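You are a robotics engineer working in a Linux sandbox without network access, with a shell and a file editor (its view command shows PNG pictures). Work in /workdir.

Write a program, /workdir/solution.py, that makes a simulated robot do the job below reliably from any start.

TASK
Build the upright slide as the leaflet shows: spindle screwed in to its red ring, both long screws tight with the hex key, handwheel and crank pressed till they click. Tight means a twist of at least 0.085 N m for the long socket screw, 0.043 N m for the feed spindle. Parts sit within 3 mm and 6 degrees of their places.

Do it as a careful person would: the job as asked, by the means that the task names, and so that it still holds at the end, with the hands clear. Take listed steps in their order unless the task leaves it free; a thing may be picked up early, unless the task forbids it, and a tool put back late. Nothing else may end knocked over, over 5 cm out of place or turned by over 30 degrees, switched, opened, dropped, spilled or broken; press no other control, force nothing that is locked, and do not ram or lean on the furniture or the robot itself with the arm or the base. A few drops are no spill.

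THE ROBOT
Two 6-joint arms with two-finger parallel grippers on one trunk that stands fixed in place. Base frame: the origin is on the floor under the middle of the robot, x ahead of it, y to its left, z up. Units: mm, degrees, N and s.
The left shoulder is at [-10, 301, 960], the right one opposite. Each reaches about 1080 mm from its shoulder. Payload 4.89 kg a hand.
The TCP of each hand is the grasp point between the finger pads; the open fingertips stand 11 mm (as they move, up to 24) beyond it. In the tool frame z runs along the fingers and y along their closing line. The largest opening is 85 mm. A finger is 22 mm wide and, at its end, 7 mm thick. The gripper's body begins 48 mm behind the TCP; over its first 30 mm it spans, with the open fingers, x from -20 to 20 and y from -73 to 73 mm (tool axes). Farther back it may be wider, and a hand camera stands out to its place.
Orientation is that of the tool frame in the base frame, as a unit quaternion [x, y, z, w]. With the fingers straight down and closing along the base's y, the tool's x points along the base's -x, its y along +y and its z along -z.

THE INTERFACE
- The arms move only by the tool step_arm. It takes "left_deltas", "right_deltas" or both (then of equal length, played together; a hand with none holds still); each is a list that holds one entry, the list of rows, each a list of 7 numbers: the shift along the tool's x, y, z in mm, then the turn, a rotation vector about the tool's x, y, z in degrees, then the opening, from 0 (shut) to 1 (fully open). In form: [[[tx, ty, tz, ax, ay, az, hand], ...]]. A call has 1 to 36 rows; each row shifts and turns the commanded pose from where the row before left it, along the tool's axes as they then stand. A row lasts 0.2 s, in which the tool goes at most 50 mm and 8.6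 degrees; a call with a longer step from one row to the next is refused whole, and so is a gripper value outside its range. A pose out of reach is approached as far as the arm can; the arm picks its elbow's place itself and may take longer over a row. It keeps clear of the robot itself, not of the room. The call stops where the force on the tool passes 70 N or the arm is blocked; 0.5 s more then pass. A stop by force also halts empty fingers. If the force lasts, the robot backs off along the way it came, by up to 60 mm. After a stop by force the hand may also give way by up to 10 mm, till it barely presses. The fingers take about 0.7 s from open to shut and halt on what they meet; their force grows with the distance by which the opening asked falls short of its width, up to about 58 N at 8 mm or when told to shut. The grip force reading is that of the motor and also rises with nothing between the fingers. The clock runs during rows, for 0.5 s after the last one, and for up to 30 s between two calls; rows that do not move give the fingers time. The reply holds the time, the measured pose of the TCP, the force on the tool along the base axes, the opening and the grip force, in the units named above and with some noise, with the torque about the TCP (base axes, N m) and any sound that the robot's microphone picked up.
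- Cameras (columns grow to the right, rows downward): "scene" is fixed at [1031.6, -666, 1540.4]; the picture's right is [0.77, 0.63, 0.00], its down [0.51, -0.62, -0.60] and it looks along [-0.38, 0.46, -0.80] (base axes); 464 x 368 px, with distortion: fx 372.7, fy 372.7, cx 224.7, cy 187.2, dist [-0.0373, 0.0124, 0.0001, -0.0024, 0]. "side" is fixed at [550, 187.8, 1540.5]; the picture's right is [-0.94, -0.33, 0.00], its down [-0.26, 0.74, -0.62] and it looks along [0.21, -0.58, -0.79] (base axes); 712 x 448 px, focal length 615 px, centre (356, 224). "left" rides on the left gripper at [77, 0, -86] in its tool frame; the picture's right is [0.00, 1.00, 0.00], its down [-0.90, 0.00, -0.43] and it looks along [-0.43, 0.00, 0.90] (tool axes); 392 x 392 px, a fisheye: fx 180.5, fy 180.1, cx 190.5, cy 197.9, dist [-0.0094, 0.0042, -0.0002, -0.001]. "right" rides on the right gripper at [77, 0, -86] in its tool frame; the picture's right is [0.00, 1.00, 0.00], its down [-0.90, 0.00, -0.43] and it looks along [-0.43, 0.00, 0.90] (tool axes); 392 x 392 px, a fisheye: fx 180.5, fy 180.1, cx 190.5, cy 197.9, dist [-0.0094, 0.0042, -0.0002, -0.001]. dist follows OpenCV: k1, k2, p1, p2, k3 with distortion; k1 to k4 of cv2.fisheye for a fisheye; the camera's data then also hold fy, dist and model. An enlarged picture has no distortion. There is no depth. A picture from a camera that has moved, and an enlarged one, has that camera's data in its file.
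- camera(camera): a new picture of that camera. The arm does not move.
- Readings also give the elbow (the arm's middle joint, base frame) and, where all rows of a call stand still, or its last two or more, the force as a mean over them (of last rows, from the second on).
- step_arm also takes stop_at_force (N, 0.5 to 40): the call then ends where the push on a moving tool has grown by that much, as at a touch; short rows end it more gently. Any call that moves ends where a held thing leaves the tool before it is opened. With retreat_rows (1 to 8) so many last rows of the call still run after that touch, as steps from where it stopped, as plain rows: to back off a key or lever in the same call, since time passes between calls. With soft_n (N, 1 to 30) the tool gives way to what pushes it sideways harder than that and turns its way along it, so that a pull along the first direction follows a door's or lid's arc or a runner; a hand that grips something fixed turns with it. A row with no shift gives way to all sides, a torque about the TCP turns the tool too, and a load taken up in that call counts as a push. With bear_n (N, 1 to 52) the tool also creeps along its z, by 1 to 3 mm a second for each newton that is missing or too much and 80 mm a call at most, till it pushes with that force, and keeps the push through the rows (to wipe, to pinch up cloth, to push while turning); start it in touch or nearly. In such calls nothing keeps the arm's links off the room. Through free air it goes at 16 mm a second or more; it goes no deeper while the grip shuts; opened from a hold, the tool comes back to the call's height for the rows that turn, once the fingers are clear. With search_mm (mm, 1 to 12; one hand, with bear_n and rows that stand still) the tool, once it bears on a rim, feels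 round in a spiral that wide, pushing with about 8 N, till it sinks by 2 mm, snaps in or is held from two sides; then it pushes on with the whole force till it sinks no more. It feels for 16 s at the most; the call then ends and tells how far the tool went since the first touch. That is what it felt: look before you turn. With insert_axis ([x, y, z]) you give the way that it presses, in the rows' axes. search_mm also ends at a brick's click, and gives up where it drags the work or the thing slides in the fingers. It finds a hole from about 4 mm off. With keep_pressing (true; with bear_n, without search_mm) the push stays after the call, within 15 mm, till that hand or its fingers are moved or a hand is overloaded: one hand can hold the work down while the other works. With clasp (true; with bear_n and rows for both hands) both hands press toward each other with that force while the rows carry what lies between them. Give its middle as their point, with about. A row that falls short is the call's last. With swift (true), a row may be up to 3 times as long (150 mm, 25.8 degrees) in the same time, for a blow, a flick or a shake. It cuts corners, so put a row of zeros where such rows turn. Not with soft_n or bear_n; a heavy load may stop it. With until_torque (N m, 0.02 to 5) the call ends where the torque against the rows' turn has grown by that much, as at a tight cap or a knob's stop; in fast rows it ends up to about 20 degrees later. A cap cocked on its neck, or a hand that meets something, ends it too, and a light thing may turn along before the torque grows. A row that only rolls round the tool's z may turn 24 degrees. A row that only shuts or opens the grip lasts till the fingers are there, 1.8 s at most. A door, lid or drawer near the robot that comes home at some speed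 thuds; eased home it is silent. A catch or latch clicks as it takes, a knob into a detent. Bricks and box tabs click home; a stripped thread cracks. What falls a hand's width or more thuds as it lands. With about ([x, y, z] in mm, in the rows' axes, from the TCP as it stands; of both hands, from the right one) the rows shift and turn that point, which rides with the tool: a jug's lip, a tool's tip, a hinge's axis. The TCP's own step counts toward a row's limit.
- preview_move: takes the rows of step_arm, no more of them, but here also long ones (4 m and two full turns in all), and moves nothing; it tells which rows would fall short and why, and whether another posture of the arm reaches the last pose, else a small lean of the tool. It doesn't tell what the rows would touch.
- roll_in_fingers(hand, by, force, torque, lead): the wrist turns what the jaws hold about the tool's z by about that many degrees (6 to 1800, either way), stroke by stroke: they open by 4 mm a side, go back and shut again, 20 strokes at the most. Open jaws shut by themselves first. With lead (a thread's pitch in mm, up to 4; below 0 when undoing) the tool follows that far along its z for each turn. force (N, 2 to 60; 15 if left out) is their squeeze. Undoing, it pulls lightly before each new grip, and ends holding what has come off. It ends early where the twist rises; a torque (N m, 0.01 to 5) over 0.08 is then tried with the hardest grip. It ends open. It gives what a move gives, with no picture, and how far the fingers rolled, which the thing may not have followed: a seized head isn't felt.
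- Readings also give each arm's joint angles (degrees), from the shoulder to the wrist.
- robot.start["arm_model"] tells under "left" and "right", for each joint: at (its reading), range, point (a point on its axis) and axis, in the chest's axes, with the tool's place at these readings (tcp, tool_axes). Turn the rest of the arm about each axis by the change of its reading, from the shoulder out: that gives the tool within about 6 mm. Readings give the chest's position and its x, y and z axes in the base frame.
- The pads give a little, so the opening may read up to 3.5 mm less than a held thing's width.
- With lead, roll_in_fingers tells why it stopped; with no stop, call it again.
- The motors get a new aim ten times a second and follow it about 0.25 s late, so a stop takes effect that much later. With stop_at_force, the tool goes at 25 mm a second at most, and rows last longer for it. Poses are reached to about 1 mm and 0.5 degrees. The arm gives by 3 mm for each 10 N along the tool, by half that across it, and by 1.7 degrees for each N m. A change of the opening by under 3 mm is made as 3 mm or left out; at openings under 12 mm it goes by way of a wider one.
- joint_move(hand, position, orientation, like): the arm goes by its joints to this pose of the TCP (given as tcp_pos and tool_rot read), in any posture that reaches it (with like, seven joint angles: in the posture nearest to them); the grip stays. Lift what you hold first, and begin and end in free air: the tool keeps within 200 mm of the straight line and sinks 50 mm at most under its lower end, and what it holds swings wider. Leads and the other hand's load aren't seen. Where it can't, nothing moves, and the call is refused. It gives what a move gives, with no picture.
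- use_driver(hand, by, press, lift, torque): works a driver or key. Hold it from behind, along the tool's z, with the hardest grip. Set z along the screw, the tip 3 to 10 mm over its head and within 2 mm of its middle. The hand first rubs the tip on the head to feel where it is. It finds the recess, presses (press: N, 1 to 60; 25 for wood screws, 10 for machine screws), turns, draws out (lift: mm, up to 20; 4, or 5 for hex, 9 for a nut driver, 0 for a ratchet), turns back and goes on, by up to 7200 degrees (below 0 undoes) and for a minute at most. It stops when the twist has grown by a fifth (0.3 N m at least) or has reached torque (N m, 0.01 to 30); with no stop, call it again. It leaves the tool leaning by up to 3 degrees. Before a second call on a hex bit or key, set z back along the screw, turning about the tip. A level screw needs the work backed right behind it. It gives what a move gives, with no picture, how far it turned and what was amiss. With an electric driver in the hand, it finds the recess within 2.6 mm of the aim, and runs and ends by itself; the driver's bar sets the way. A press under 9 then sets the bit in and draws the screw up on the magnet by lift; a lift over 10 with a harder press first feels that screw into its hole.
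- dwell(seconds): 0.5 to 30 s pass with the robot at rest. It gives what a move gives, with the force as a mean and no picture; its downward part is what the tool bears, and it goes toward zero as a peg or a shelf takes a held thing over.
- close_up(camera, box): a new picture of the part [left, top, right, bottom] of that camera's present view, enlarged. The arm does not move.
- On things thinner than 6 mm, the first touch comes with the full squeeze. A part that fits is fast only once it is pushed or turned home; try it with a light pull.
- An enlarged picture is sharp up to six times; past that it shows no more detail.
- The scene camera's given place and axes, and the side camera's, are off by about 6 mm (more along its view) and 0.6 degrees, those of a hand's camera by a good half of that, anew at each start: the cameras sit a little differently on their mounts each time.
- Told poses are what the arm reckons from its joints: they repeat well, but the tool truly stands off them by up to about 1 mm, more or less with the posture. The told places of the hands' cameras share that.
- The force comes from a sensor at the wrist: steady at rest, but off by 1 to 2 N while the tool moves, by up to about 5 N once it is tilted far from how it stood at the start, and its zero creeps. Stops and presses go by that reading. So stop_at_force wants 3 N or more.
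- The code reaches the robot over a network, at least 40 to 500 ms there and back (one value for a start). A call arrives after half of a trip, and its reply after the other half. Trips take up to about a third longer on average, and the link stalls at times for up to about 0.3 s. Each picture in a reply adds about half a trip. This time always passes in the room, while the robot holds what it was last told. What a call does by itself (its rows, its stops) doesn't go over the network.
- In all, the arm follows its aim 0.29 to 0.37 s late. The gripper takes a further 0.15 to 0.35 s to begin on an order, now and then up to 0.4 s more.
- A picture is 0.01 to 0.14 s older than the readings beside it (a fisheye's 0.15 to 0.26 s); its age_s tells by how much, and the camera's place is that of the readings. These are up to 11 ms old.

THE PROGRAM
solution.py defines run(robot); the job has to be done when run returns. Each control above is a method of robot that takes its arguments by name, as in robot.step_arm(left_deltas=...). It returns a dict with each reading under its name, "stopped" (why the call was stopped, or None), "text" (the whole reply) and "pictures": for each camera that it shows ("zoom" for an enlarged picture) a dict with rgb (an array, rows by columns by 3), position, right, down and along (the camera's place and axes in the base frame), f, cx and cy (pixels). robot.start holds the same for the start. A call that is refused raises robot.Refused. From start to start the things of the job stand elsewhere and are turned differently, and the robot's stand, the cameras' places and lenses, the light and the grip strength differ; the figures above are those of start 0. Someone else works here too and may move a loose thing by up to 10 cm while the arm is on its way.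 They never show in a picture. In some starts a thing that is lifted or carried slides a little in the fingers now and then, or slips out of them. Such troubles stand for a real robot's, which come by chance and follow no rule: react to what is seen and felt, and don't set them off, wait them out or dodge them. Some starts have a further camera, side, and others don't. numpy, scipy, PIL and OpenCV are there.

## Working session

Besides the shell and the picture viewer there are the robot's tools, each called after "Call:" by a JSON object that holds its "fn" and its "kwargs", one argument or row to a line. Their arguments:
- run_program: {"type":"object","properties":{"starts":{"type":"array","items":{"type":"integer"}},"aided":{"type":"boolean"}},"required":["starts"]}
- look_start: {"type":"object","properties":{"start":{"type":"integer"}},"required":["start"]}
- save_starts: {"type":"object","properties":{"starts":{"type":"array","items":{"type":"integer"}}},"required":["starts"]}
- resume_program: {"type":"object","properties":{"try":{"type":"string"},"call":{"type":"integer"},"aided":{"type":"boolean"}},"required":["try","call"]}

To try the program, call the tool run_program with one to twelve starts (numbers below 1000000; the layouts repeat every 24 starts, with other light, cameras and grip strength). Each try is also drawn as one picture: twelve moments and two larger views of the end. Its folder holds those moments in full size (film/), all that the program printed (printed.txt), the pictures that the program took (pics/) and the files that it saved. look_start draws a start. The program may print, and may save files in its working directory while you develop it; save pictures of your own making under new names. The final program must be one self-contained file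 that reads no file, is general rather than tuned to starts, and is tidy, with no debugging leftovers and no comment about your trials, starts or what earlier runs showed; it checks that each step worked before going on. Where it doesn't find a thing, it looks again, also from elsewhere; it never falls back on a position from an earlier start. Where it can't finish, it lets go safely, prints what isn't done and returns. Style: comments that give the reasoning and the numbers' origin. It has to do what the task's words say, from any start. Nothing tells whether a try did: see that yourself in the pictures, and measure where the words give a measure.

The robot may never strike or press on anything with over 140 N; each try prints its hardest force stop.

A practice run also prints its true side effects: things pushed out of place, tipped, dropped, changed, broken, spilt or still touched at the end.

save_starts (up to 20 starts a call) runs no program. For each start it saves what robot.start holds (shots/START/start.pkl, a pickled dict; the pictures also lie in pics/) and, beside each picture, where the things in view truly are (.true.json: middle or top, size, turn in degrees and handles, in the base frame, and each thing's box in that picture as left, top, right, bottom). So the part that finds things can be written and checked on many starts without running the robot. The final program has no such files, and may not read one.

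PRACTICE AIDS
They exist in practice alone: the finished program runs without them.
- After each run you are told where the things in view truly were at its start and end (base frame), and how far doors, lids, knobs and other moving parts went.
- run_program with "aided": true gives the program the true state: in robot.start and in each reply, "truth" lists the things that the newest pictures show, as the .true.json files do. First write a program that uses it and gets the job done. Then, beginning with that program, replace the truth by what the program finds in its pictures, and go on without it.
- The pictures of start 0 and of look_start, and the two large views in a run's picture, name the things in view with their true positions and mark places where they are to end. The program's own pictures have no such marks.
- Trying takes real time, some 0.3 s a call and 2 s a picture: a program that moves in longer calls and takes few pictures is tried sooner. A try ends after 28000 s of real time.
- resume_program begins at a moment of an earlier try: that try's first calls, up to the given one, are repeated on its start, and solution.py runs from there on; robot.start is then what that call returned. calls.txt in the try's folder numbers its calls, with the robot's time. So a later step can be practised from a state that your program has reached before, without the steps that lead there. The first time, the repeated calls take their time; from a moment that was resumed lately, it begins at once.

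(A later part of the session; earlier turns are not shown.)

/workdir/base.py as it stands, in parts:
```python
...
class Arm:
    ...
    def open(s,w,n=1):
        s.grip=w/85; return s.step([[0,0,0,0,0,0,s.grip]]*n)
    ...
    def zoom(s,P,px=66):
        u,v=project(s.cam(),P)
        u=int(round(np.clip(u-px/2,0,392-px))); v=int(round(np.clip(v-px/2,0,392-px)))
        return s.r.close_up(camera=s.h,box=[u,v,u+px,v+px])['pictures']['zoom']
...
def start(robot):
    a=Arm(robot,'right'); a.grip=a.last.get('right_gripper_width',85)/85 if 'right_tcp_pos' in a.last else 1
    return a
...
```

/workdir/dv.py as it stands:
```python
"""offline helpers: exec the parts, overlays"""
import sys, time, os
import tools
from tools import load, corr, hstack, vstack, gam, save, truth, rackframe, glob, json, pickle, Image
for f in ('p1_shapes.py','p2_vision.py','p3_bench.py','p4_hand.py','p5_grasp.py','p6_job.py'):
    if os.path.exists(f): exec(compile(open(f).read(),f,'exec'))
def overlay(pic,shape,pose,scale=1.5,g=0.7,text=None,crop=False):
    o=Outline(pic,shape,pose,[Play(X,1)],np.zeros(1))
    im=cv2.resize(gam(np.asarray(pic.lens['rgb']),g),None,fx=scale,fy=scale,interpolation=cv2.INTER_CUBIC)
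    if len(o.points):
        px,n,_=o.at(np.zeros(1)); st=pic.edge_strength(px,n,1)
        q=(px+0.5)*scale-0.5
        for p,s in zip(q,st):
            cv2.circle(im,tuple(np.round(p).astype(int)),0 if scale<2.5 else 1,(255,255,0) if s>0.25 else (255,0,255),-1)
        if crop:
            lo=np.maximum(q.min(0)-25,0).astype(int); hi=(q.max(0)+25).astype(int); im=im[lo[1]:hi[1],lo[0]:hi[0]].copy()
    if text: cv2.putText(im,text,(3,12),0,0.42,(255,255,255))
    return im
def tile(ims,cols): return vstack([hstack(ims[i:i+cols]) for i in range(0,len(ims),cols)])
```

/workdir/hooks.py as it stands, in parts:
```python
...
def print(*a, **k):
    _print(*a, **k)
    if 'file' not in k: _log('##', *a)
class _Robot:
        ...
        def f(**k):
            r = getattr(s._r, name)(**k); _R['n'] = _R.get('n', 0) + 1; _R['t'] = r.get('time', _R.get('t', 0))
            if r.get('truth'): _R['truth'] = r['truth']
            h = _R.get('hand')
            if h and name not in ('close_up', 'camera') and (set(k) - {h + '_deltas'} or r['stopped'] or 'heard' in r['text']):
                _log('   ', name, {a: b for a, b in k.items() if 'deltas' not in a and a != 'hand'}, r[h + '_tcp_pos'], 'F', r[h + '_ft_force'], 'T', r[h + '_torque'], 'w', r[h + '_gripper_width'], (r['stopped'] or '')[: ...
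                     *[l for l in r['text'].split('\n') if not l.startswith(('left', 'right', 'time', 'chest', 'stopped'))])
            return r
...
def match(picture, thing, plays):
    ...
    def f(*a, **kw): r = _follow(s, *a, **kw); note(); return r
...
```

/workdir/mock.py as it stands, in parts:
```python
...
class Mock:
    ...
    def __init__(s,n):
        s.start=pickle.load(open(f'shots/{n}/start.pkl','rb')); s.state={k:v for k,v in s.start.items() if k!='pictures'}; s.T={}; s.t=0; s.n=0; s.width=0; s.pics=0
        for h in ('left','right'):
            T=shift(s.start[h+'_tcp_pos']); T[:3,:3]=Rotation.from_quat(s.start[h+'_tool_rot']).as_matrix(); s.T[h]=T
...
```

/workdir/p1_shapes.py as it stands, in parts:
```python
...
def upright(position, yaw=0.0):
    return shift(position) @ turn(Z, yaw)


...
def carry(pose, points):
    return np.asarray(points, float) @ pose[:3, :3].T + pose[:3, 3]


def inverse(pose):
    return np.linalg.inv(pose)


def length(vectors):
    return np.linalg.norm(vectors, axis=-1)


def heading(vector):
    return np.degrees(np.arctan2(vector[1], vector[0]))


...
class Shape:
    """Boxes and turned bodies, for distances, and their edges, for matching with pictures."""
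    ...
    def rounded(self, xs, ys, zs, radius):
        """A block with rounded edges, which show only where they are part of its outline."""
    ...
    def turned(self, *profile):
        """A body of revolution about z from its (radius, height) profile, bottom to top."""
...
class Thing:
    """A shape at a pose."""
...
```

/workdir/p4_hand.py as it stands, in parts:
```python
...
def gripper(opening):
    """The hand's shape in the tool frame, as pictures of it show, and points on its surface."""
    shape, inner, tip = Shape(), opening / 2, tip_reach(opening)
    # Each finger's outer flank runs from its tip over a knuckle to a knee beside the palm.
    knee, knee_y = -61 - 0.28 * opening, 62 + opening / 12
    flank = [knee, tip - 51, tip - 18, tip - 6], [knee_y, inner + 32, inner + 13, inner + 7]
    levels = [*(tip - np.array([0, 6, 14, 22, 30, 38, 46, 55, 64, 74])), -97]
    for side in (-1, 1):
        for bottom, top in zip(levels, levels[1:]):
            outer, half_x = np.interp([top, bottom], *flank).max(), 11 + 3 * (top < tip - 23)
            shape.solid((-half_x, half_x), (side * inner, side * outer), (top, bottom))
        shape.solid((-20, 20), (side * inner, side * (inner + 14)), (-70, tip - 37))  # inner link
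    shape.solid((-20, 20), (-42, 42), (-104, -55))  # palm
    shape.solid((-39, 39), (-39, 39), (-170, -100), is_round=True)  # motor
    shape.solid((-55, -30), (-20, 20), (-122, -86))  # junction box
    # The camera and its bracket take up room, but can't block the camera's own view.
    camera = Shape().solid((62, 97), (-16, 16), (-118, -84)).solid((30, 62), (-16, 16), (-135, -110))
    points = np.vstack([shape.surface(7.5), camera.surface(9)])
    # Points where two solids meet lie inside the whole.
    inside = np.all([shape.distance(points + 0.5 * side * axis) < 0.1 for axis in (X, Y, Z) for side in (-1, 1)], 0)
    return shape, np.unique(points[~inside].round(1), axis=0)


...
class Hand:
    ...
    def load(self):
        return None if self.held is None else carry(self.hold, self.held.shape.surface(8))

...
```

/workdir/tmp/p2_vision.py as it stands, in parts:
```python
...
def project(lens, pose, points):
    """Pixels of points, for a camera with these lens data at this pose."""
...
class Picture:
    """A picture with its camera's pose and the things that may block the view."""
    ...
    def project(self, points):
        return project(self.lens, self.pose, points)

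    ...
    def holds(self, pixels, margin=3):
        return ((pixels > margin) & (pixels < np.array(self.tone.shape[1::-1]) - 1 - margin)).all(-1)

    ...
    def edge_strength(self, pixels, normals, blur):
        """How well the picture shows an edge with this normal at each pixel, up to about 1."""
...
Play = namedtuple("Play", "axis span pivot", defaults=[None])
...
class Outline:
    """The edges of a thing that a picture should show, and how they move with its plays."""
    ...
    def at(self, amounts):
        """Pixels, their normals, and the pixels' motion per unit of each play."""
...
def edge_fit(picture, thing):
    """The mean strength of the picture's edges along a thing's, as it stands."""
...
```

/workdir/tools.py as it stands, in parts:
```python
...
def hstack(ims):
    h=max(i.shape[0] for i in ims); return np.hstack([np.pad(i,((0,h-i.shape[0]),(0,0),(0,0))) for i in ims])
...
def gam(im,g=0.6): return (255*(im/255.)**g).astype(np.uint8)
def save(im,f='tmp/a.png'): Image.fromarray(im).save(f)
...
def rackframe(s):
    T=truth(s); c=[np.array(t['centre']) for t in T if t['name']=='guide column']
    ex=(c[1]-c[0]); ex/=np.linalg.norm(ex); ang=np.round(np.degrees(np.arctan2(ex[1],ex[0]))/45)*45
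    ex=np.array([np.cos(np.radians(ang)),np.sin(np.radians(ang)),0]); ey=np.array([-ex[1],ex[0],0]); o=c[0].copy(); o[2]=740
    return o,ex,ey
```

View /workdir/runs/025_start45/film/11_2236s.png

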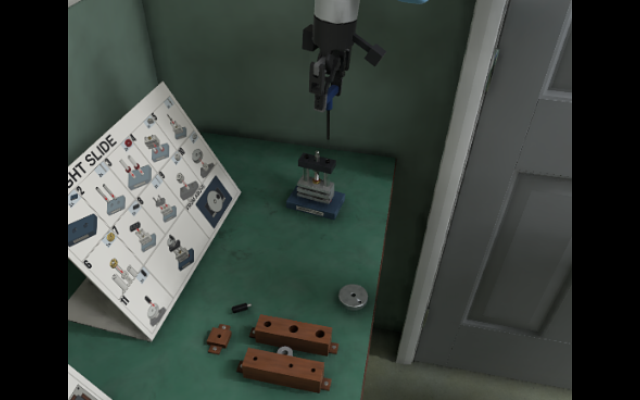

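```bash
cd /workdir && cat > tmp/door.py <<'E'
import sys; sys.path.insert(0,'.')
from dv import *
ims=[]
for n,cam in [(21,'scene'),(21,'right'),(21,'side'),(7,'scene'),(7,'right'),(10,'scene'),(18,'right'),(23,'right'),(20,'scene')]:
    st=pickle.load(open(f'shots/{n}/start.pkl','rb'))
    if cam not in st['pictures']: continue
    d=st['pictures'][cam]; pic=Picture(d); o,ex,ey=rackframe(n); F=upright(o,heading(ex))
    S=1.6; im=cv2.resize(gam(np.asarray(d['rgb']),0.7),None,fx=S,fy=S,interpolation=cv2.INTER_CUBIC)
    for (x,y),c in (((-160,-490),(255,255,0)),((-160,-585),(0,255,255)),((-85,-590),(255,0,255))):
        P=carry(F,[[x,y,z] for z in range(-740,700 if x!=-85 else 10,20)])
        for p in pic.project(P):
            if pic.holds(p): cv2.circle(im,tuple(np.round((p+0.5)*S-0.5).astype(int)),1,c,-1)
    cv2.putText(im,f'{n} {cam}',(3,12),0,0.5,(255,255,255)); ims.append(cv2.resize(im,(int(im.shape[1]*560/im.shape[0]),560)))
Image.fromarray(tile(ims[:6],3)).save('tmp/door.png')
E
python3 tmp/door.py
```

```text
(no output)
```

View /workdir/tmp/door.png

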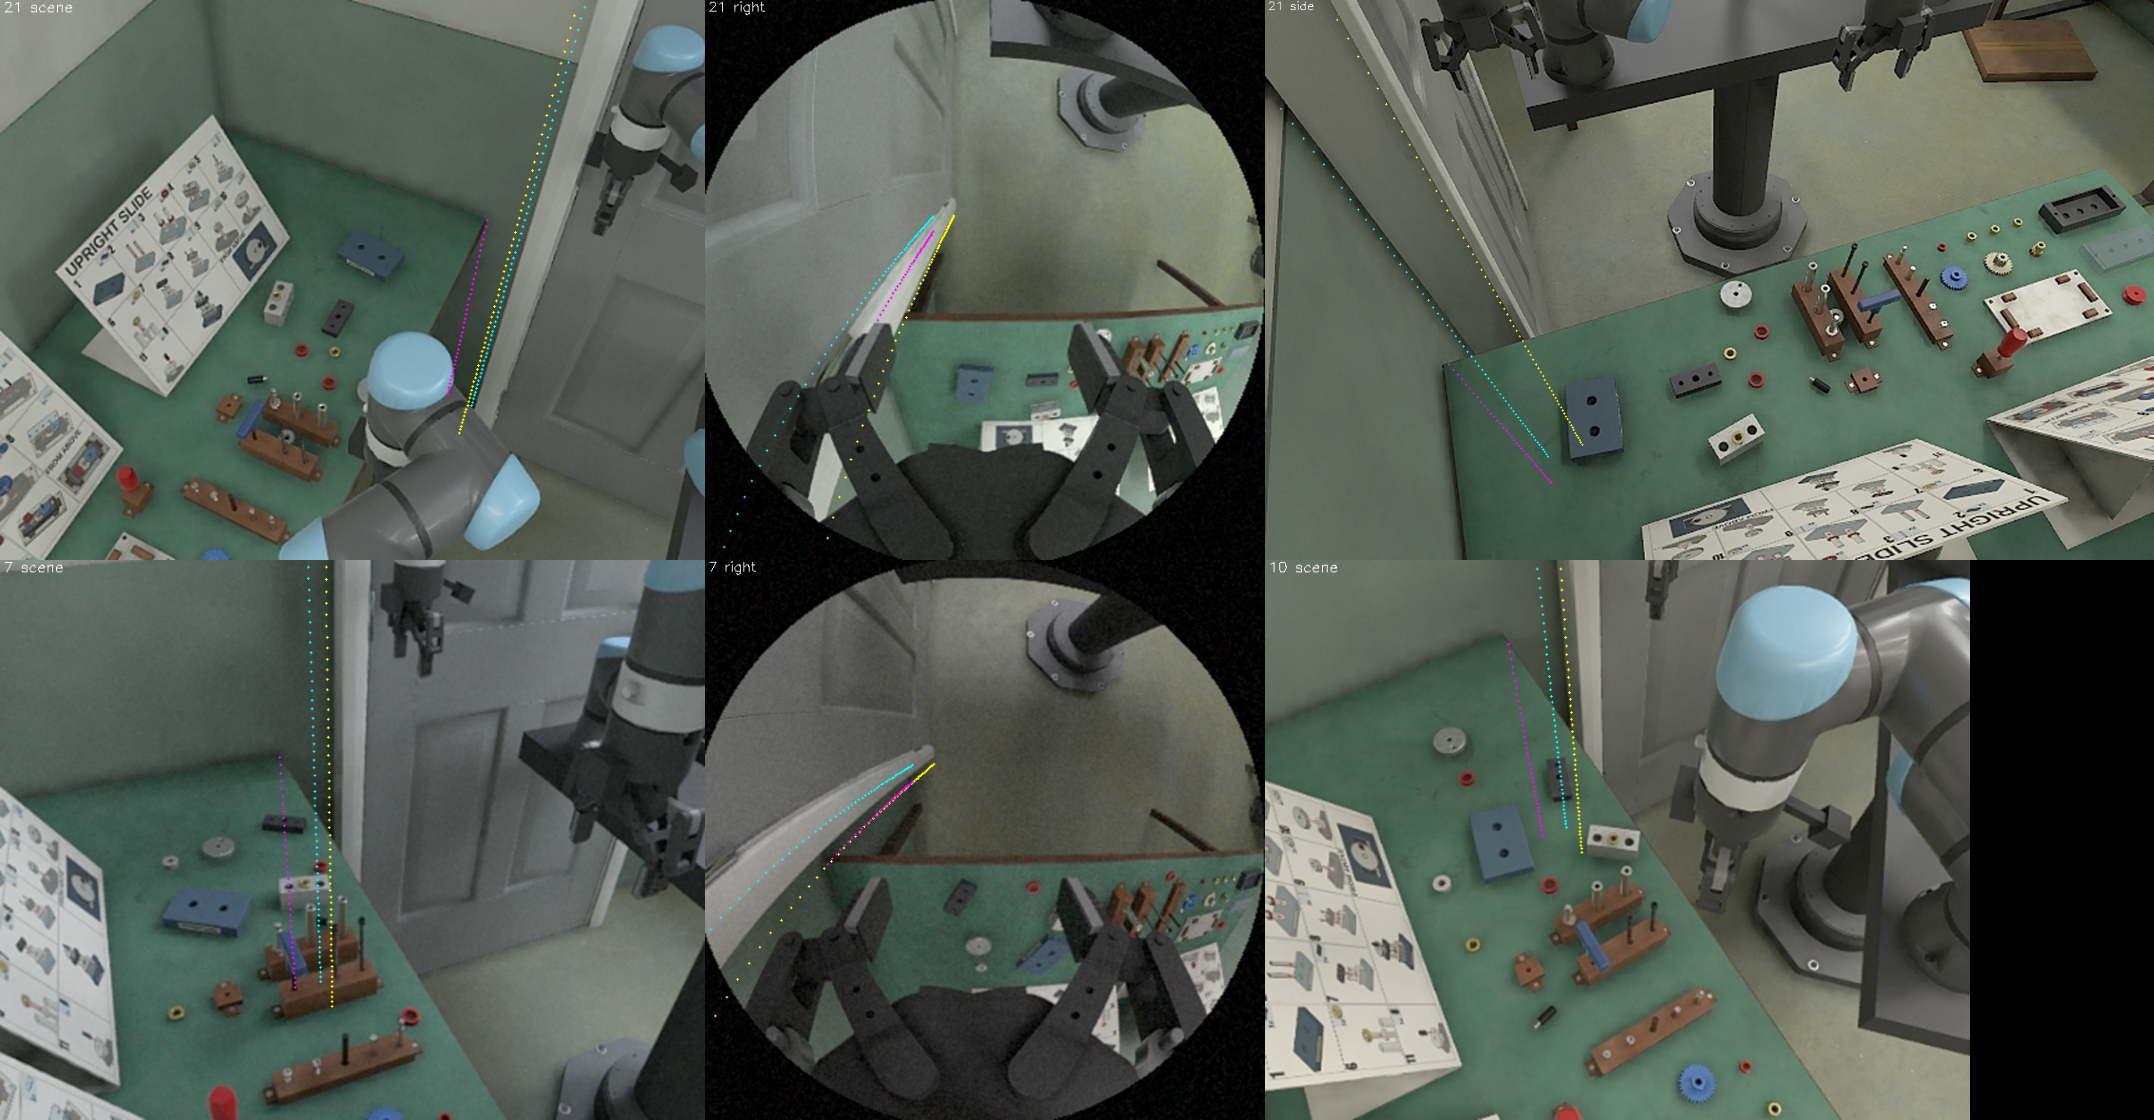

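```bash
cd /workdir && cat > tmp/door2.py <<'E'
import sys; sys.path.insert(0,'.')
from dv import *
xs,ys=np.arange(-300,-100,2.),np.arange(-620,-420,2.)
G=np.stack(np.meshgrid(xs,ys,np.arange(-100,500,25.)),-1)
acc={}
for n in range(24):
    st=pickle.load(open(f'shots/{n}/start.pkl','rb')); o,ex,ey=rackframe(n); F=upright(o,heading(ex))
    for cam,d in st['pictures'].items():
        pic=Picture(d); P=carry(F,G); px=pic.project(P); al=pic.project(P+Z)-px; nr=al[...,::-1]*[1,-1]/length(al)[...,None]
        ok=pic.holds(px)&(carry(inverse(pic.pose),P)[...,2]>50)
        if ok.mean()<0.3: continue
        s=(pic.edge_strength(px,nr,1.0).clip(0)*ok).sum(-1)/np.maximum(ok.sum(-1),6)
        acc.setdefault(cam,[]).append(s)
ims=[]
for cam,v in list(acc.items())+[('all',sum(acc.values(),[]))]:
    m=np.mean(v,0); im=cv2.applyColorMap(cv2.resize(np.uint8(255*(m-m.min())/np.ptp(m)),None,fx=4,fy=4),cv2.COLORMAP_JET)[...,::-1].copy()
    cv2.circle(im,(int((-160+300)*2),int((-490+620)*2)),4,(255,255,255)); cv2.putText(im,f'{cam} {len(v)}',(3,12),0,0.5,(255,255,255)); ims.append(im)
    pk=np.argwhere(m==ndimage.maximum_filter(m,9)); print(cam,[(xs[j],ys[i],round(float(m[i,j]),2)) for i,j in sorted(pk,key=lambda p:-m[tuple(p)])[:4]])
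Image.fromarray(tile(ims,3)).save('tmp/door.png')
E
python3 tmp/door2.py
```

```text
scene [(np.float64(-188.0), np.float64(-488.0), 0.43), (np.float64(-182.0), np.float64(-552.0), 0.39), (np.float64(-242.0), np.float64(-490.0), 0.36), (np.float64(-186.0), np.float64(-590.0), 0.35)]
right [(np.float64(-186.0), np.float64(-480.0), 0.69), (np.float64(-242.0), np.float64(-496.0), 0.63), (np.float64(-232.0), np.float64(-424.0), 0.31), (np.float64(-250.0), np.float64(-446.0), 0.28)]
side [(np.float64(-190.0), np.float64(-484.0), 0.4), (np.float64(-190.0), np.float64(-494.0), 0.39), (np.float64(-244.0), np.float64(-486.0), 0.39), (np.float64(-248.0), np.float64(-496.0), 0.37)]
left [(np.float64(-230.0), np.float64(-456.0), 0.88), (np.float64(-180.0), np.float64(-468.0), 0.82), (np.float64(-272.0), np.float64(-576.0), 0.49), (np.float64(-284.0), np.float64(-608.0), 0.47)]
all [(np.float64(-186.0), np.float64(-480.0), 0.48), (np.float64(-242.0), np.float64(-494.0), 0.45), (np.float64(-184.0), np.float64(-594.0), 0.27), (np.float64(-222.0), np.float64(-604.0), 0.27)]
```

View /workdir/tmp/door.png

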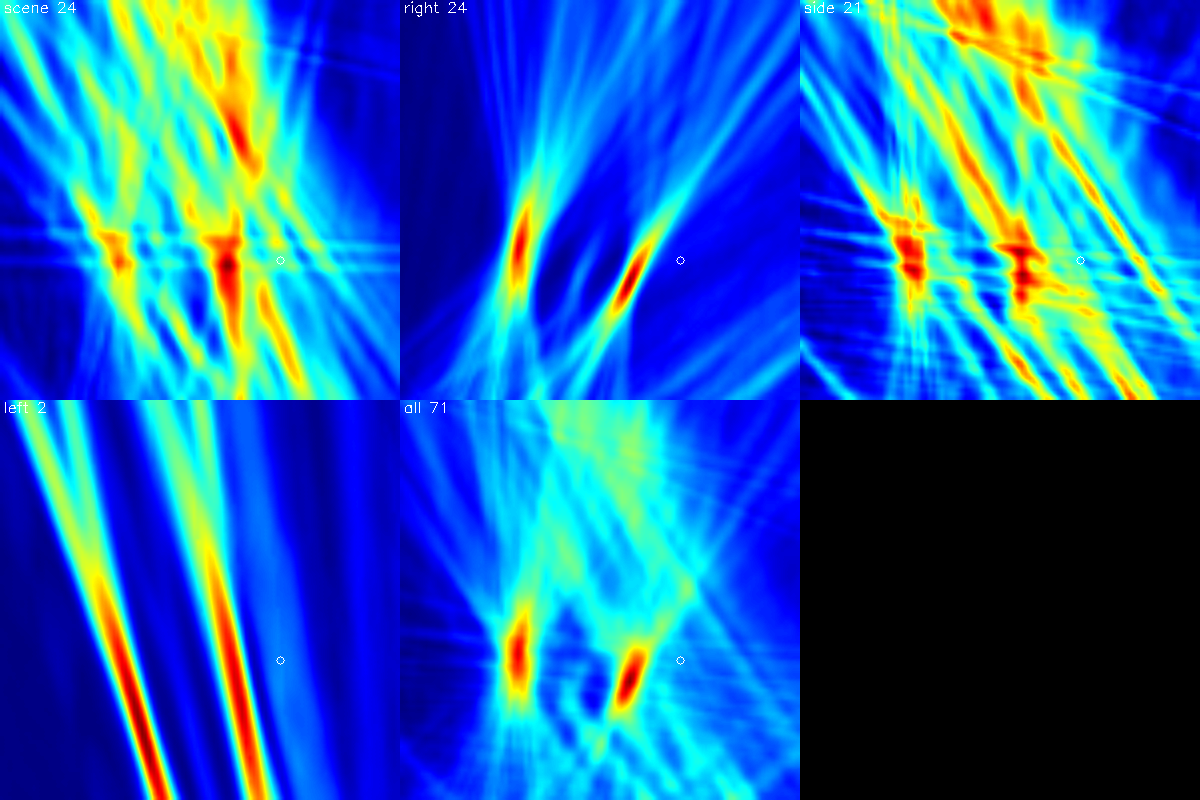

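```bash
cd /workdir && cat >> dv.py <<'E'
def mshape(v):
    s=Shape(); s.__dict__.update(v); return s
def mload(run,i):
    m=pickle.load(open(f'runs/{run}/m{i:03d}.pkl','rb'))
    pic=Picture(m['lens'],m['pose'],m['tool'],[Thing(mshape(s),p) for s,p in m['blockers']])
    return m,pic,Thing(mshape(m['shape']),m['start'],m['name']),[Play(*p) for p in m['plays']]
def overlay(pic,thing,scale=1.5,g=0.7,text=None,crop=False):
    o=Outline(pic,thing,[Play(X,1)],np.zeros(1))
    im=cv2.resize(gam(np.asarray(pic.lens['rgb']),g),None,fx=scale,fy=scale,interpolation=cv2.INTER_CUBIC)
    if len(o.points):
        px,n,_=o.at(np.zeros(1)); st=pic.edge_strength(px,n,1); q=(px+0.5)*scale-0.5
        for p,s in zip(q,st): cv2.circle(im,tuple(np.round(p).astype(int)),0 if scale<2.5 else 1,(255,255,0) if s>0.25 else (255,0,255),-1)
        if crop:
            lo=np.maximum(q.min(0)-25,0).astype(int); hi=(q.max(0)+25).astype(int); im=im[lo[1]:hi[1],lo[0]:hi[0]].copy()
    if text: cv2.putText(im,text,(3,12),0,0.42,(255,255,255))
    return im
np.set_printoptions(precision=2,suppress=True,linewidth=200)
E
cat > tmp/key.py <<'E'
import sys; sys.path.insert(0,'.')
from dv import *
ims=[]
for run,i in (('025_start0',63),('025_start45',64)):
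    m,pic,th,pl=mload(run,i); print(m['who'],pic.tone.shape,pic.lens['f'])
    for z0,r,zn in ((90,3,68),):
        th.shape=Shape().turned((2.7, 0), (2.7, zn), (7.5, zn), (7.5, z0)).rounded((-34, 34), (-8, 8), (z0, 106), r)
        ims.append(overlay(pic,th,2.6,0.5,crop=True))
Image.fromarray(hstack(ims)).save('tmp/key.png')
E
python3 tmp/key.py; ls runs/018_start0/pics | tail -30; ls runs/018_start0
```

```text
measure_hold (392, 392, 3) 436.5
measure_hold (392, 392, 3) 425.7
270_zoom.json
270_zoom.png
275_side.json
275_side.png
285_side.json
285_side.png
289_side.json
289_side.png
290_zoom.json
290_zoom.png
291_side.json
291_side.png
294_side.json
294_side.png
295_side.json
295_side.png
296_zoom.json
296_zoom.png
299_side.json
299_side.png
300_side.json
300_side.png
301_zoom.json
301_zoom.png
304_side.json
304_side.png
305_side.json
305_side.png
306_zoom.json
306_zoom.png
calls.txt
film
film.png
pics
printed.txt
solution.py
```

View /workdir/tmp/key.png

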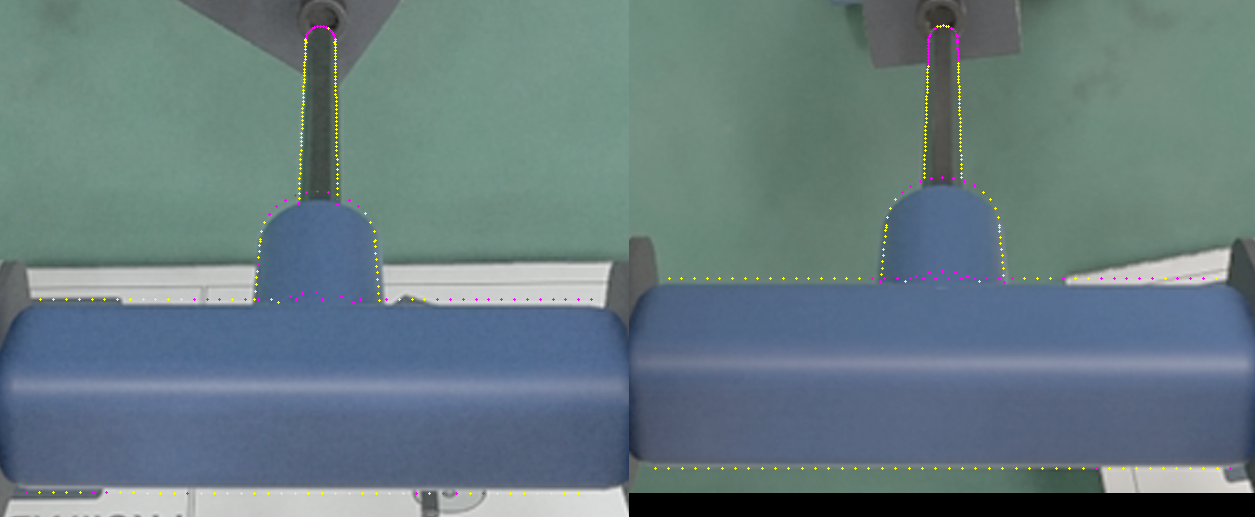

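```bash
cd /workdir && cat > tmp/key.py <<'E'
import sys; sys.path.insert(0,'.')
from dv import *
L=[mload(*a) for a in (('025_start0',63),('025_start45',64))]
def key(z0,r,zn,rn,rs=2.7,top=106): return Shape().turned((rs, 0), (rs, zn), (rn, zn), (rn, z0+1)).rounded((-34, 34), (-8, 8), (z0, top), r)
res=[]
for z0,r,zn,rn in itertools.product((90,91,92),(3,4,5,6),(68,70,72),(7.5,8)):
    q=[];am=[]
    for m,pic,th,pl in L:
        th.shape=key(z0,r,zn,rn); f=match(pic,th,pl); q.append(edge_fit(pic,Thing(th.shape,f.pose))); am.append(f.amounts[3:])
    res.append((np.mean(q),z0,r,zn,rn,np.ravel(am)))
for r in sorted(res,key=lambda r:-r[0])[:10]: print(*r)
E
python3 tmp/key.py; python3 - <<'E'
import cv2,glob,numpy as np
fs=sorted(glob.glob('/workdir/runs/018_start0/pics/*zoom.png'))[-9:-3]
print(fs); cv2.imwrite('/workdir/tmp/key.png',np.hstack([cv2.resize(cv2.imread(f),None,fx=1.3,fy=1.3) for f in fs[2:5]]))
E
```

```text
0.69481010138623 91 4 72 7.5 [ 1.89  0.42 -0.04  2.05  0.3  -0.03]
0.6783322003417767 90 4 72 7.5 [ 2.19  0.13  0.01  2.32 -0.06  0.02]
0.6662425663109528 92 3 70 7.5 [-0.63  0.72  0.03 -0.56  0.59  0.04]
0.6646112579268533 91 3 72 7.5 [1.45 0.62 0.05 2.22 0.13 0.03]
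0.6632734403802593 90 5 72 7.5 [ 1.9   0.15 -0.07  2.39 -0.04 -0.07]
0.6632379439131486 91 4 70 7.5 [-0.41  0.36 -0.02 -0.32  0.25 -0.02]
0.6571717686370602 92 3 72 7.5 [0.8  0.77 0.02 0.71 0.63 0.03]
0.652026200410664 90 4 70 7.5 [-0.18  0.06  0.03 -0.06 -0.11  0.03]
0.6513929998615898 90 4 70 8 [-0.79 -0.02  0.05 -0.24 -0.16  0.04]
0.6498851402874057 92 3 72 8 [-0.57  0.72  0.04 -0.41  0.6   0.05]
['/workdir/runs/018_start0/pics/230_zoom.png', '/workdir/runs/018_start0/pics/236_zoom.png', '/workdir/runs/018_start0/pics/244_zoom.png', '/workdir/runs/018_start0/pics/263_zoom.png', '/workdir/runs/018_start0/pics/270_zoom.png', '/workdir/runs/018_start0/pics/290_zoom.png']
```

View /workdir/tmp/key.png

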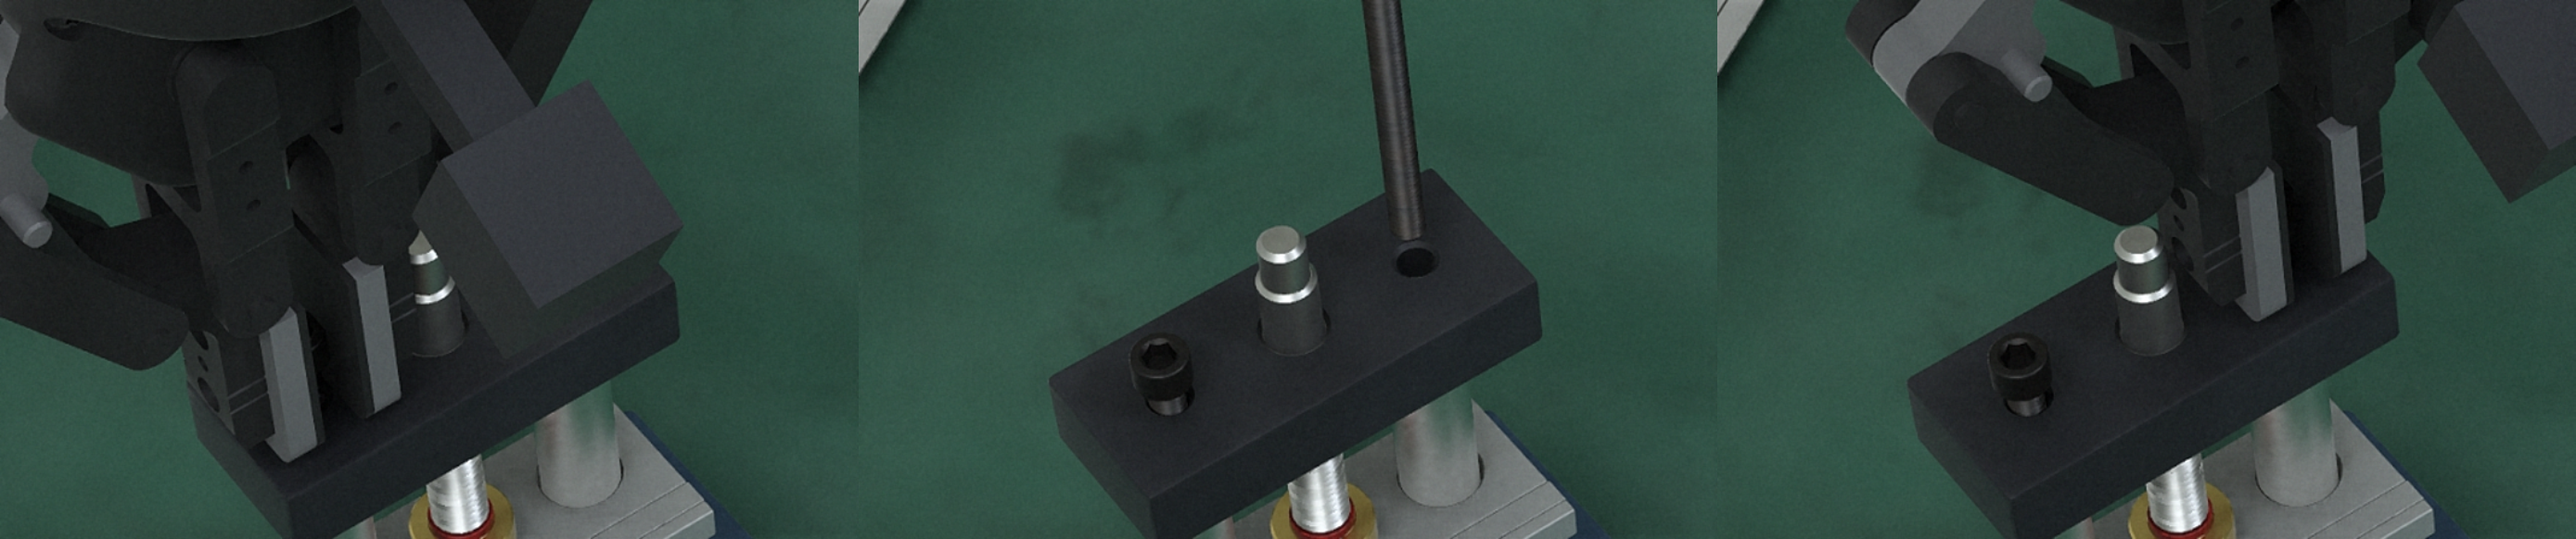

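```bash
cd /workdir && for s in 0 25 45 34 27; do echo "== $s"; grep -v "key" runs/025_start$s/log.txt | awk '/use_driver/{exit} {print}' | grep "pick \|^\S*\s*\S* measure_hold\|] measure_hold\|lower_onto\|setback\|touch \|relocate" | sed -e "s/cpu.*//" -e "s/'\[ *[0-9][0-9][0-9]\.[^']*', //" | cut -c1-130 | tr -s ' ' ; done | head -190
```

```text
== 0
[ 47.6| 26] touch 1.18603745537564 
[ 97.0| 52] pick ('column', 28, 'w', 13.3, 'hold', '[ -0.14 0. 104.46] z[ 0. 0. -1.] yaw -70') 
[ 107.4| 61] measure_hold (True, '[ -0.29 0.07 104.43] z[ 0. -0. -1.] yaw -70') 
[ 117.8| 66] lower_onto ('miss', array([ 0.72, -0.3 , -0.47])) 
[ 134.8| 76] pick ('column', 28, 'w', 13.9, 'hold', '[ 0.14 -0. 103.96] z[ 0. 0. -1.] yaw -90') 
[ 145.0| 85] measure_hold (True, '[ -0.04 0.01 103.93] z[ 0. -0. -1.] yaw -90') 
[ 155.3| 90] lower_onto ('miss', array([ 0.23, -0.04, -0.27])) 
[ 175.3|103] pick ('buffer ring', 38, 'w', 23.2, 'hold', '[-0.57 0. 23.86] z[ 0. -0. -1.] yaw 0') 
[ 183.3|110] measure_hold (True, '[-2.03 0.1 25.41] z[ 0.02 -0. -1. ] yaw -0') 
[ 185.5|112] measure_hold (True, '[-1.96 0.07 25.38] z[-0.02 0. -1. ] yaw -0') 
[ 203.3|118] lower_onto ('miss', array([ 1.79, 0.56, -1.39])) 
[ 223.3|131] pick ('buffer ring', 38, 'w', 24.1, 'hold', '[-0.45 0. 23.46] z[-0. 0.01 -1. ] yaw 50') 
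[ 231.4|138] measure_hold (True, '[-0.61 0.01 23.48] z[-0. 0.01 -1. ] yaw 50') 
[ 249.2|144] lower_onto ('miss', array([ 0.52, 0.6 , -1.72])) 
[ 271.0|157] pick ('table', 48, 'w', 33.9, 'hold', '[-0.24 -4. 41.77] z[ 0. -0. -1.] yaw -180') 
[ 282.8|167] measure_hold (True, '[-0.71 -3.83 41.73] z[ 0. -0. -1.] yaw -180') 
[ 299.4|171] lower_onto ('miss', array([ 0.15, 0.3 , -0.35])) 
[ 322.3|185] pick ('spindle', 24, 'w', 9.9, 'hold', '[-0.29 0. 84.66] z[ 0. 0. -1.] yaw -20') 
[ 335.8|195] measure_hold (True, '[-0.51 -0.14 84.62] z[ 0. 0. -1.] yaw -20') 
[ 345.1|200] lower_onto ('miss', array([ 0.37, 0.06, -0.07])) 
[ 526.0|209] touch -0.3415445316388741 
[ 542.6|220] pick ('thrust ring', 34, 'w', 19.7, 'hold', '[ 0.03 0. 23.76] z[ 0.01 0. -1. ] yaw -50') 
[ 552.6|227] measure_hold (True, '[-0.42 -0.03 23.77] z[ 0.02 0.01 -1. ] yaw -50') 
[ 562.2|229] lower_onto ('miss', array([-0.03, -0.24, -0.61])) 
[ 587.6|245] pick ('head plate', 46, 'w', 31.9, 'hold', '[ 0.15 -0. 23.66] z[ 0. 0. -1.] yaw -0') 
[ 599.2|255] measure_hold (True, '[-0.16 -0.09 23.66] z[-0. 0. -1.] yaw -0') 
[ 611.4|259] lower_onto ('miss', array([ 0.71, 0.16, -0.3 ])) 
[ 630.2|270] pick ('screw', 24, 'w', 9.6, 'hold', '[ 0.14 0. 137.06] z[ 0. 0. -1.] yaw -60') 
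[ 641.4|279] measure_hold (True, '[ -1.03 -0.21 137.03] z[ 0.01 0. -1. ] yaw -60') 
[ 666.1|286] lower_onto ('miss', array([ 0.84, 1.26, -1.07])) 
[ 683.4|296] pick ('screw', 24, 'w', 9.6, 'hold', '[ 0.73 0. 138.06] z[-0. 0. -1.] yaw -60') 
[ 697.5|308] measure_hold (True, '[ -0.32 -0.06 138.04] z[ 0. 0. -1.] yaw -60') 
[ 721.7|315] lower_onto ('miss', array([-0.88, -0.07, -0.98])) 
[ 753.1|335] measure_hold (True, '[ -3.15 0.29 104.59] z[ 0.01 -0. -1. ] yaw -90') 
[ 755.1|337] measure_hold (True, '[ -2.84 0.19 104.62] z[ 0.01 -0. -1. ] yaw -90') 
== 25
[ 45.5| 23] touch 1.0546526688114 
[ 100.1| 51] pick ('column', 28, 'w', 14.0, 'hold', '[ -0.01 0. 104.45] z[ 0. 0.01 -1. ] yaw 50') 
[ 113.7| 61] measure_hold (True, '[ -0.07 -0.42 104.41] z[-0. 0.01 -1. ] yaw 50') 
[ 124.0| 66] lower_onto ('miss', array([ 0.48, -0.07, -0.05])) 
[ 141.1| 76] pick ('column', 28, 'w', 13.6, 'hold', '[ 0.87 -0. 104.56] z[-0. 0. -1.] yaw -80') 
[ 151.0| 85] measure_hold (True, '[ -0.12 -0.19 104.49] z[-0. 0. -1.] yaw -80') 
[ 161.3| 90] lower_onto ('miss', array([ 0.37, -0.47, 0.06])) 
[ 183.2|103] pick ('buffer ring', 38, 'w', 23.2, 'hold', '[-0.03 0. 23.95] z[ 0. -0. -1.] yaw -60') 
[ 190.7|110] measure_hold (True, '[-0.38 0.16 23.97] z[ 0.01 -0. -1. ] yaw -60') 
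[ 204.9|114] lower_onto ('miss', array([ 0.07, -0.22, -1.52])) 
[ 224.6|127] pick ('buffer ring', 38, 'w', 22.8, 'hold', '[ 0.37 0. 23.05] z[ 0. 0. -1.] yaw -10') 
[ 232.2|134] measure_hold (True, '[-0.52 0.14 23.04] z[ 0. 0. -1.] yaw -10') 
[ 249.8|140] lower_onto ('miss', array([ 0.08, 0.2 , -1.58])) 
[ 273.6|153] pick ('table', 41, 'w', 34.0, 'hold', '[10.15 4. 42.88] z[-0.26 -0. -0.97] yaw 0') 
[ 277.7|157] measure_hold (True, '[ 9.69 4.05 42.74] z[-0.26 -0. -0.97] yaw 0') 
[ 285.2|161] relocate ('table', array([ 794.78, -180.27, 761.45])) 
[ 299.4|170] pick ('table', 48, 'w', 34.0, 'hold', '[-0.17 4. 42.16] z[ 0. 0. -1.] yaw 0') 
[ 311.4|179] measure_hold (True, '[-0.8 4.01 41.96] z[ 0. 0. -1.] yaw 0') 
[ 331.3|185] lower_onto ('miss', array([-0.08, 0.15, 0.01])) 
[ 354.4|199] pick ('spindle', 24, 'w', 10.0, 'hold', '[-0.32 -0. 85.06] z[ 0. 0. -1.] yaw -160') 
[ 364.6|208] measure_hold (True, '[-0.66 0.39 84.98] z[-0. -0. -1.] yaw -160') 
[ 370.6|211] lower_onto ('miss', array([ 1.54, -0.39, -0.03])) 
[ 554.4|222] touch -0.04575171705880621 
[ 574.8|234] pick ('thrust ring', 34, 'w', 19.6, 'hold', '[-0.44 0. 23.75] z[ 0. 0. -1.] yaw 30') 
[ 584.0|241] measure_hold (True, '[-1.19 0.15 23.71] z[ 0.02 -0. -1. ] yaw 30') 
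[ 598.6|246] lower_onto ('miss', array([-0.14, 0.51, -0.57])) 
[ 618.3|259] pick ('head plate', 46, 'w', 32.0, 'hold', '[ 0.58 0. 24.46] z[ 0. -0. -1.] yaw 180') 
[ 627.9|268] measure_hold (True, '[-0.62 0.15 24.39] z[ 0.01 -0. -1. ] yaw 180') 
[ 650.1|278] lower_onto ('miss', array([ 0.4 , -0.18, -0.04])) 
[ 667.4|288] pick ('screw', 24, 'w', 9.6, 'hold', '[ 0.26 -0. 137.46] z[ 0. -0. -1.] yaw -120') 
[ 673.5|293] lower_onto RAISED no clear way for the arm
[ 673.5|293] ## setback: no clear way for the arm
[ 677.5|297] lower_onto RAISED no clear way for the arm
[ 677.5|297] ## setback: no clear way for the arm
[ 681.4|301] lower_onto RAISED no clear way for the arm
[ 681.4|301] ## setback: no clear way for the arm
[ 685.5|305] lower_onto RAISED no clear way for the arm
[ 685.5|305] ## setback: no clear way for the arm
[ 689.5|309] lower_onto RAISED no clear way for the arm
[ 689.5|309] ## setback: no clear way for the arm
[ 693.7|313] lower_onto RAISED no clear way for the arm
[ 693.7|313] ## setback: no clear way for the arm
== 45
[ 46.5| 24] touch 1.0148770337013957 
[ 91.1| 47] pick ('foot', 85, 'w', 76.1, 'hold', '[-5.39 0. 16.93] z[ 0.26 -0. -0.97] yaw -180') 
[ 92.7| 49] measure_hold (True, '[-5.27 0.21 17.03] z[ 0.25 -0. -0.97] yaw -180') 
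[ 100.1| 53] relocate ('foot', array([ 817.95, -555.11, 751.56])) 
[ 120.7| 66] pick ('column', 28, 'w', 13.7, 'hold', '[ -0.43 0. 103.75] z[ 0. 0. -1.] yaw -100') 
[ 130.1| 74] measure_hold (True, '[ -1.17 -0.59 103.7 ] z[ 0.01 0.01 -1. ] yaw -100') 
[ 135.4| 76] lower_onto ('miss', array([ 0.38, -0.37, 0.04])) 
[ 154.2| 87] pick ('column', 28, 'w', 13.2, 'hold', '[ -0.01 -0. 104.25] z[ 0. 0. -1.] yaw -110') 
[ 165.6| 96] measure_hold (True, '[ -0.6 -0.56 104.19] z[ 0. 0.01 -1. ] yaw -110') 
[ 176.1|101] lower_onto ('miss', array([-0.27, -0.49, 0.15])) 
[ 197.9|114] pick ('buffer ring', 38, 'w', 24.0, 'hold', '[-0.19 0. 23.84] z[ 0. 0. -1.] yaw -30') 
[ 205.8|121] measure_hold (True, '[-0.59 0.07 23.84] z[ 0. 0. -1.] yaw -30') 
[ 218.3|124] lower_onto ('miss', array([-0.02, 0.17, -1.59])) 
[ 240.1|138] pick ('buffer ring', 38, 'w', 23.5, 'hold', '[ 0.44 -0. 23.75] z[ 0. 0. -1.] yaw -20') 
[ 248.1|145] measure_hold (True, '[ 0.04 0.02 23.77] z[-0.04 0. -1. ] yaw -20') 
[ 260.7|148] lower_onto ('miss', array([-1.22, 1.2 , -1.71])) 
[ 284.3|160] pick ('table', 48, 'w', 34.1, 'hold', '[-0.4 -4. 41.72] z[ 0. 0. -1.] yaw -180') 
[ 293.6|167] measure_hold (True, '[-0.33 -4.02 41.69] z[ 0. 0. -1.] yaw -180') 
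[ 310.2|171] lower_onto ('miss', array([0.4 , 0.33, 0.14])) 
[ 331.1|182] pick ('spindle', 24, 'w', 10.1, 'hold', '[-0.06 -0. 85.45] z[ 0. 0. -1.] yaw -160') 
[ 342.1|191] measure_hold (True, '[-0.21 0.05 85.42] z[-0. 0. -1.] yaw -160') 
[ 351.6|196] lower_onto ('miss', array([0.6 , 0.01, 0.33])) 
[ 522.1|203] touch 0.14479018907297814 
[ 540.7|214] pick ('thrust ring', 34, 'w', 19.2, 'hold', '[ 0.06 -0. 24.74] z[-0. -0. -1.] yaw -30') 
[ 549.3|221] measure_hold (True, '[-0.54 0.03 24.73] z[ 0.01 -0. -1. ] yaw -30') 
[ 560.4|224] lower_onto ('miss', array([-0.23, -0.12, -0.49])) 
[ 585.0|238] pick ('head plate', 46, 'w', 31.9, 'hold', '[-0.17 0. 24.35] z[ 0. 0. -1.] yaw -180') 
[ 595.3|247] measure_hold (True, '[-1.03 -0.01 24.36] z[ 0. 0. -1.] yaw -180') 
[ 609.4|252] lower_onto ('miss', array([ 0.47, -0.69, 0.08])) 
[ 628.6|263] pick ('screw', 24, 'w', 9.6, 'hold', '[ 0.36 -0. 136.83] z[-0. -0. -1.] yaw -100') 
[ 640.0|272] measure_hold (True, '[ -0.21 -0.33 136.82] z[ 0. 0. -1.] yaw -100') 
[ 664.7|279] lower_onto ('miss', array([ 0.93, 1.04, -0.48])) 
[ 683.0|289] pick ('screw', 24, 'w', 9.6, 'hold', '[ 0.38 -0. 136.42] z[-0. -0. -1.] yaw -110') 
[ 700.4|301] measure_hold (True, '[ -0.72 -0.12 136.42] z[ 0. 0. -1.] yaw -110') 
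[ 723.8|307] lower_onto ('miss', array([-0.67, -0.96, 0.03])) 
[ 754.6|325] measure_hold (True, '[ -1.42 -0.25 101.47] z[ 0.01 0. -1. ] yaw -90') 
== 34
[ 41.7| 24] touch 1.5364335355722005 
[ 94.5| 55] pick ('column', 28, 'w', 14.1, 'hold', '[ 0.36 -0. 104.11] z[ 0. 0.01 -1. ] yaw 125') 
[ 105.7| 64] measure_hold (True, '[ 3.06 0.6 104.05] z[-0.03 -0.01 -1. ] yaw 125') 
[ 107.7| 66] measure_hold (True, '[ 6.26 0.72 103.89] z[-0.06 -0.01 -1. ] yaw 125') 
[ 109.7| 68] measure_hold (True, '[ 6.44 0.65 103.86] z[-0.06 -0.01 -1. ] yaw 125') 
[ 116.7| 71] lower_onto ('miss', array([ 0.65, 0.22, -0.5 ])) 
[ 133.4| 81] pick ('column', 28, 'w', 13.7, 'hold', '[ -0.48 -0. 103.88] z[ 0. 0.02 -1. ] yaw -135') 
[ 145.0| 91] measure_hold (True, '[ -6.16 0.05 102.59] z[ 0.06 0.01 -1. ] yaw -135') 
[ 147.0| 93] measure_hold (True, '[ -6.52 0.57 102.58] z[ 0.07 -0. -1. ] yaw -135') 
[ 153.8| 96] lower_onto ('miss', array([ 0.72, -0.09, 1.07])) 
[ 175.1|110] pick ('buffer ring', 38, 'w', 23.6, 'hold', '[ 0.51 0. 24.16] z[ 0. 0. -1.] yaw 10') 
[ 183.0|117] measure_hold (True, '[-0.21 0.01 24.2 ] z[-0.04 0. -1. ] yaw 10') 
[ 200.8|123] lower_onto ('miss', array([-1.26, 1.82, -1.92])) 
[ 221.6|136] pick ('buffer ring', 38, 'w', 23.6, 'hold', '[-0.62 -0. 23.86] z[ 0. 0. -1.] yaw -20') 
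[ 228.6|143] measure_hold (True, '[-0.76 0.02 23.89] z[-0. 0. -1.] yaw -20') 
[ 246.5|149] lower_onto ('miss', array([ 0.12, 0.03, -1.54])) 
[ 265.6|161] pick ('table', 48, 'w', 34.0, 'hold', '[-0.09 4. 42.17] z[ 0. 0. -1.] yaw 0') 
[ 273.5|168] measure_hold (True, '[-0.52 3.75 42.07] z[ 0. 0. -1.] yaw 0') 
[ 288.4|171] lower_onto ('miss', array([ 0.71, 0. , -0.12])) 
[ 294.5|176] ## setback: the spindle is not where it was
[ 296.3|178] ## setback: the spindle is not where it was
[ 298.1|180] ## setback: the spindle is not where it was
[ 300.0|182] ## setback: the spindle is not where it was
[ 301.8|184] ## setback: the spindle is not where it was
[ 303.6|186] ## setback: the spindle is not where it was
== 27
[ 51.5| 24] touch 1.613035868729071 
[ 93.2| 45] ## setback: the column is not where it was
[ 95.6| 47] ## setback: the column is not where it was
[ 98.0| 49] ## setback: the column is not where it was
[ 114.2| 57] pick ('column', 28, 'w', 14.0, 'hold', '[ 0.14 0. 104.01] z[-0. -0.01 -1. ] yaw -60') 
[ 125.0| 65] measure_hold (True, '[ -7.93 -0.13 102.54] z[ 0.07 0. -1. ] yaw -60') 
[ 127.7| 67] measure_hold (True, '[ -7.27 -0.16 102.59] z[ 0.07 0. -1. ] yaw -60') 
[ 139.7| 72] lower_onto ('miss', array([ 0.87, -0.16, 1.62])) 
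[ 145.8| 76] ## setback: the column is not where it was
[ 148.2| 78] ## setback: the column is not where it was
[ 150.6| 80] ## setback: the column is not where it was
[ 152.9| 82] ## setback: the column is not where it was
[ 155.4| 84] ## setback: the column is not where it was
[ 157.8| 86] ## setback: the column is not where it was
```

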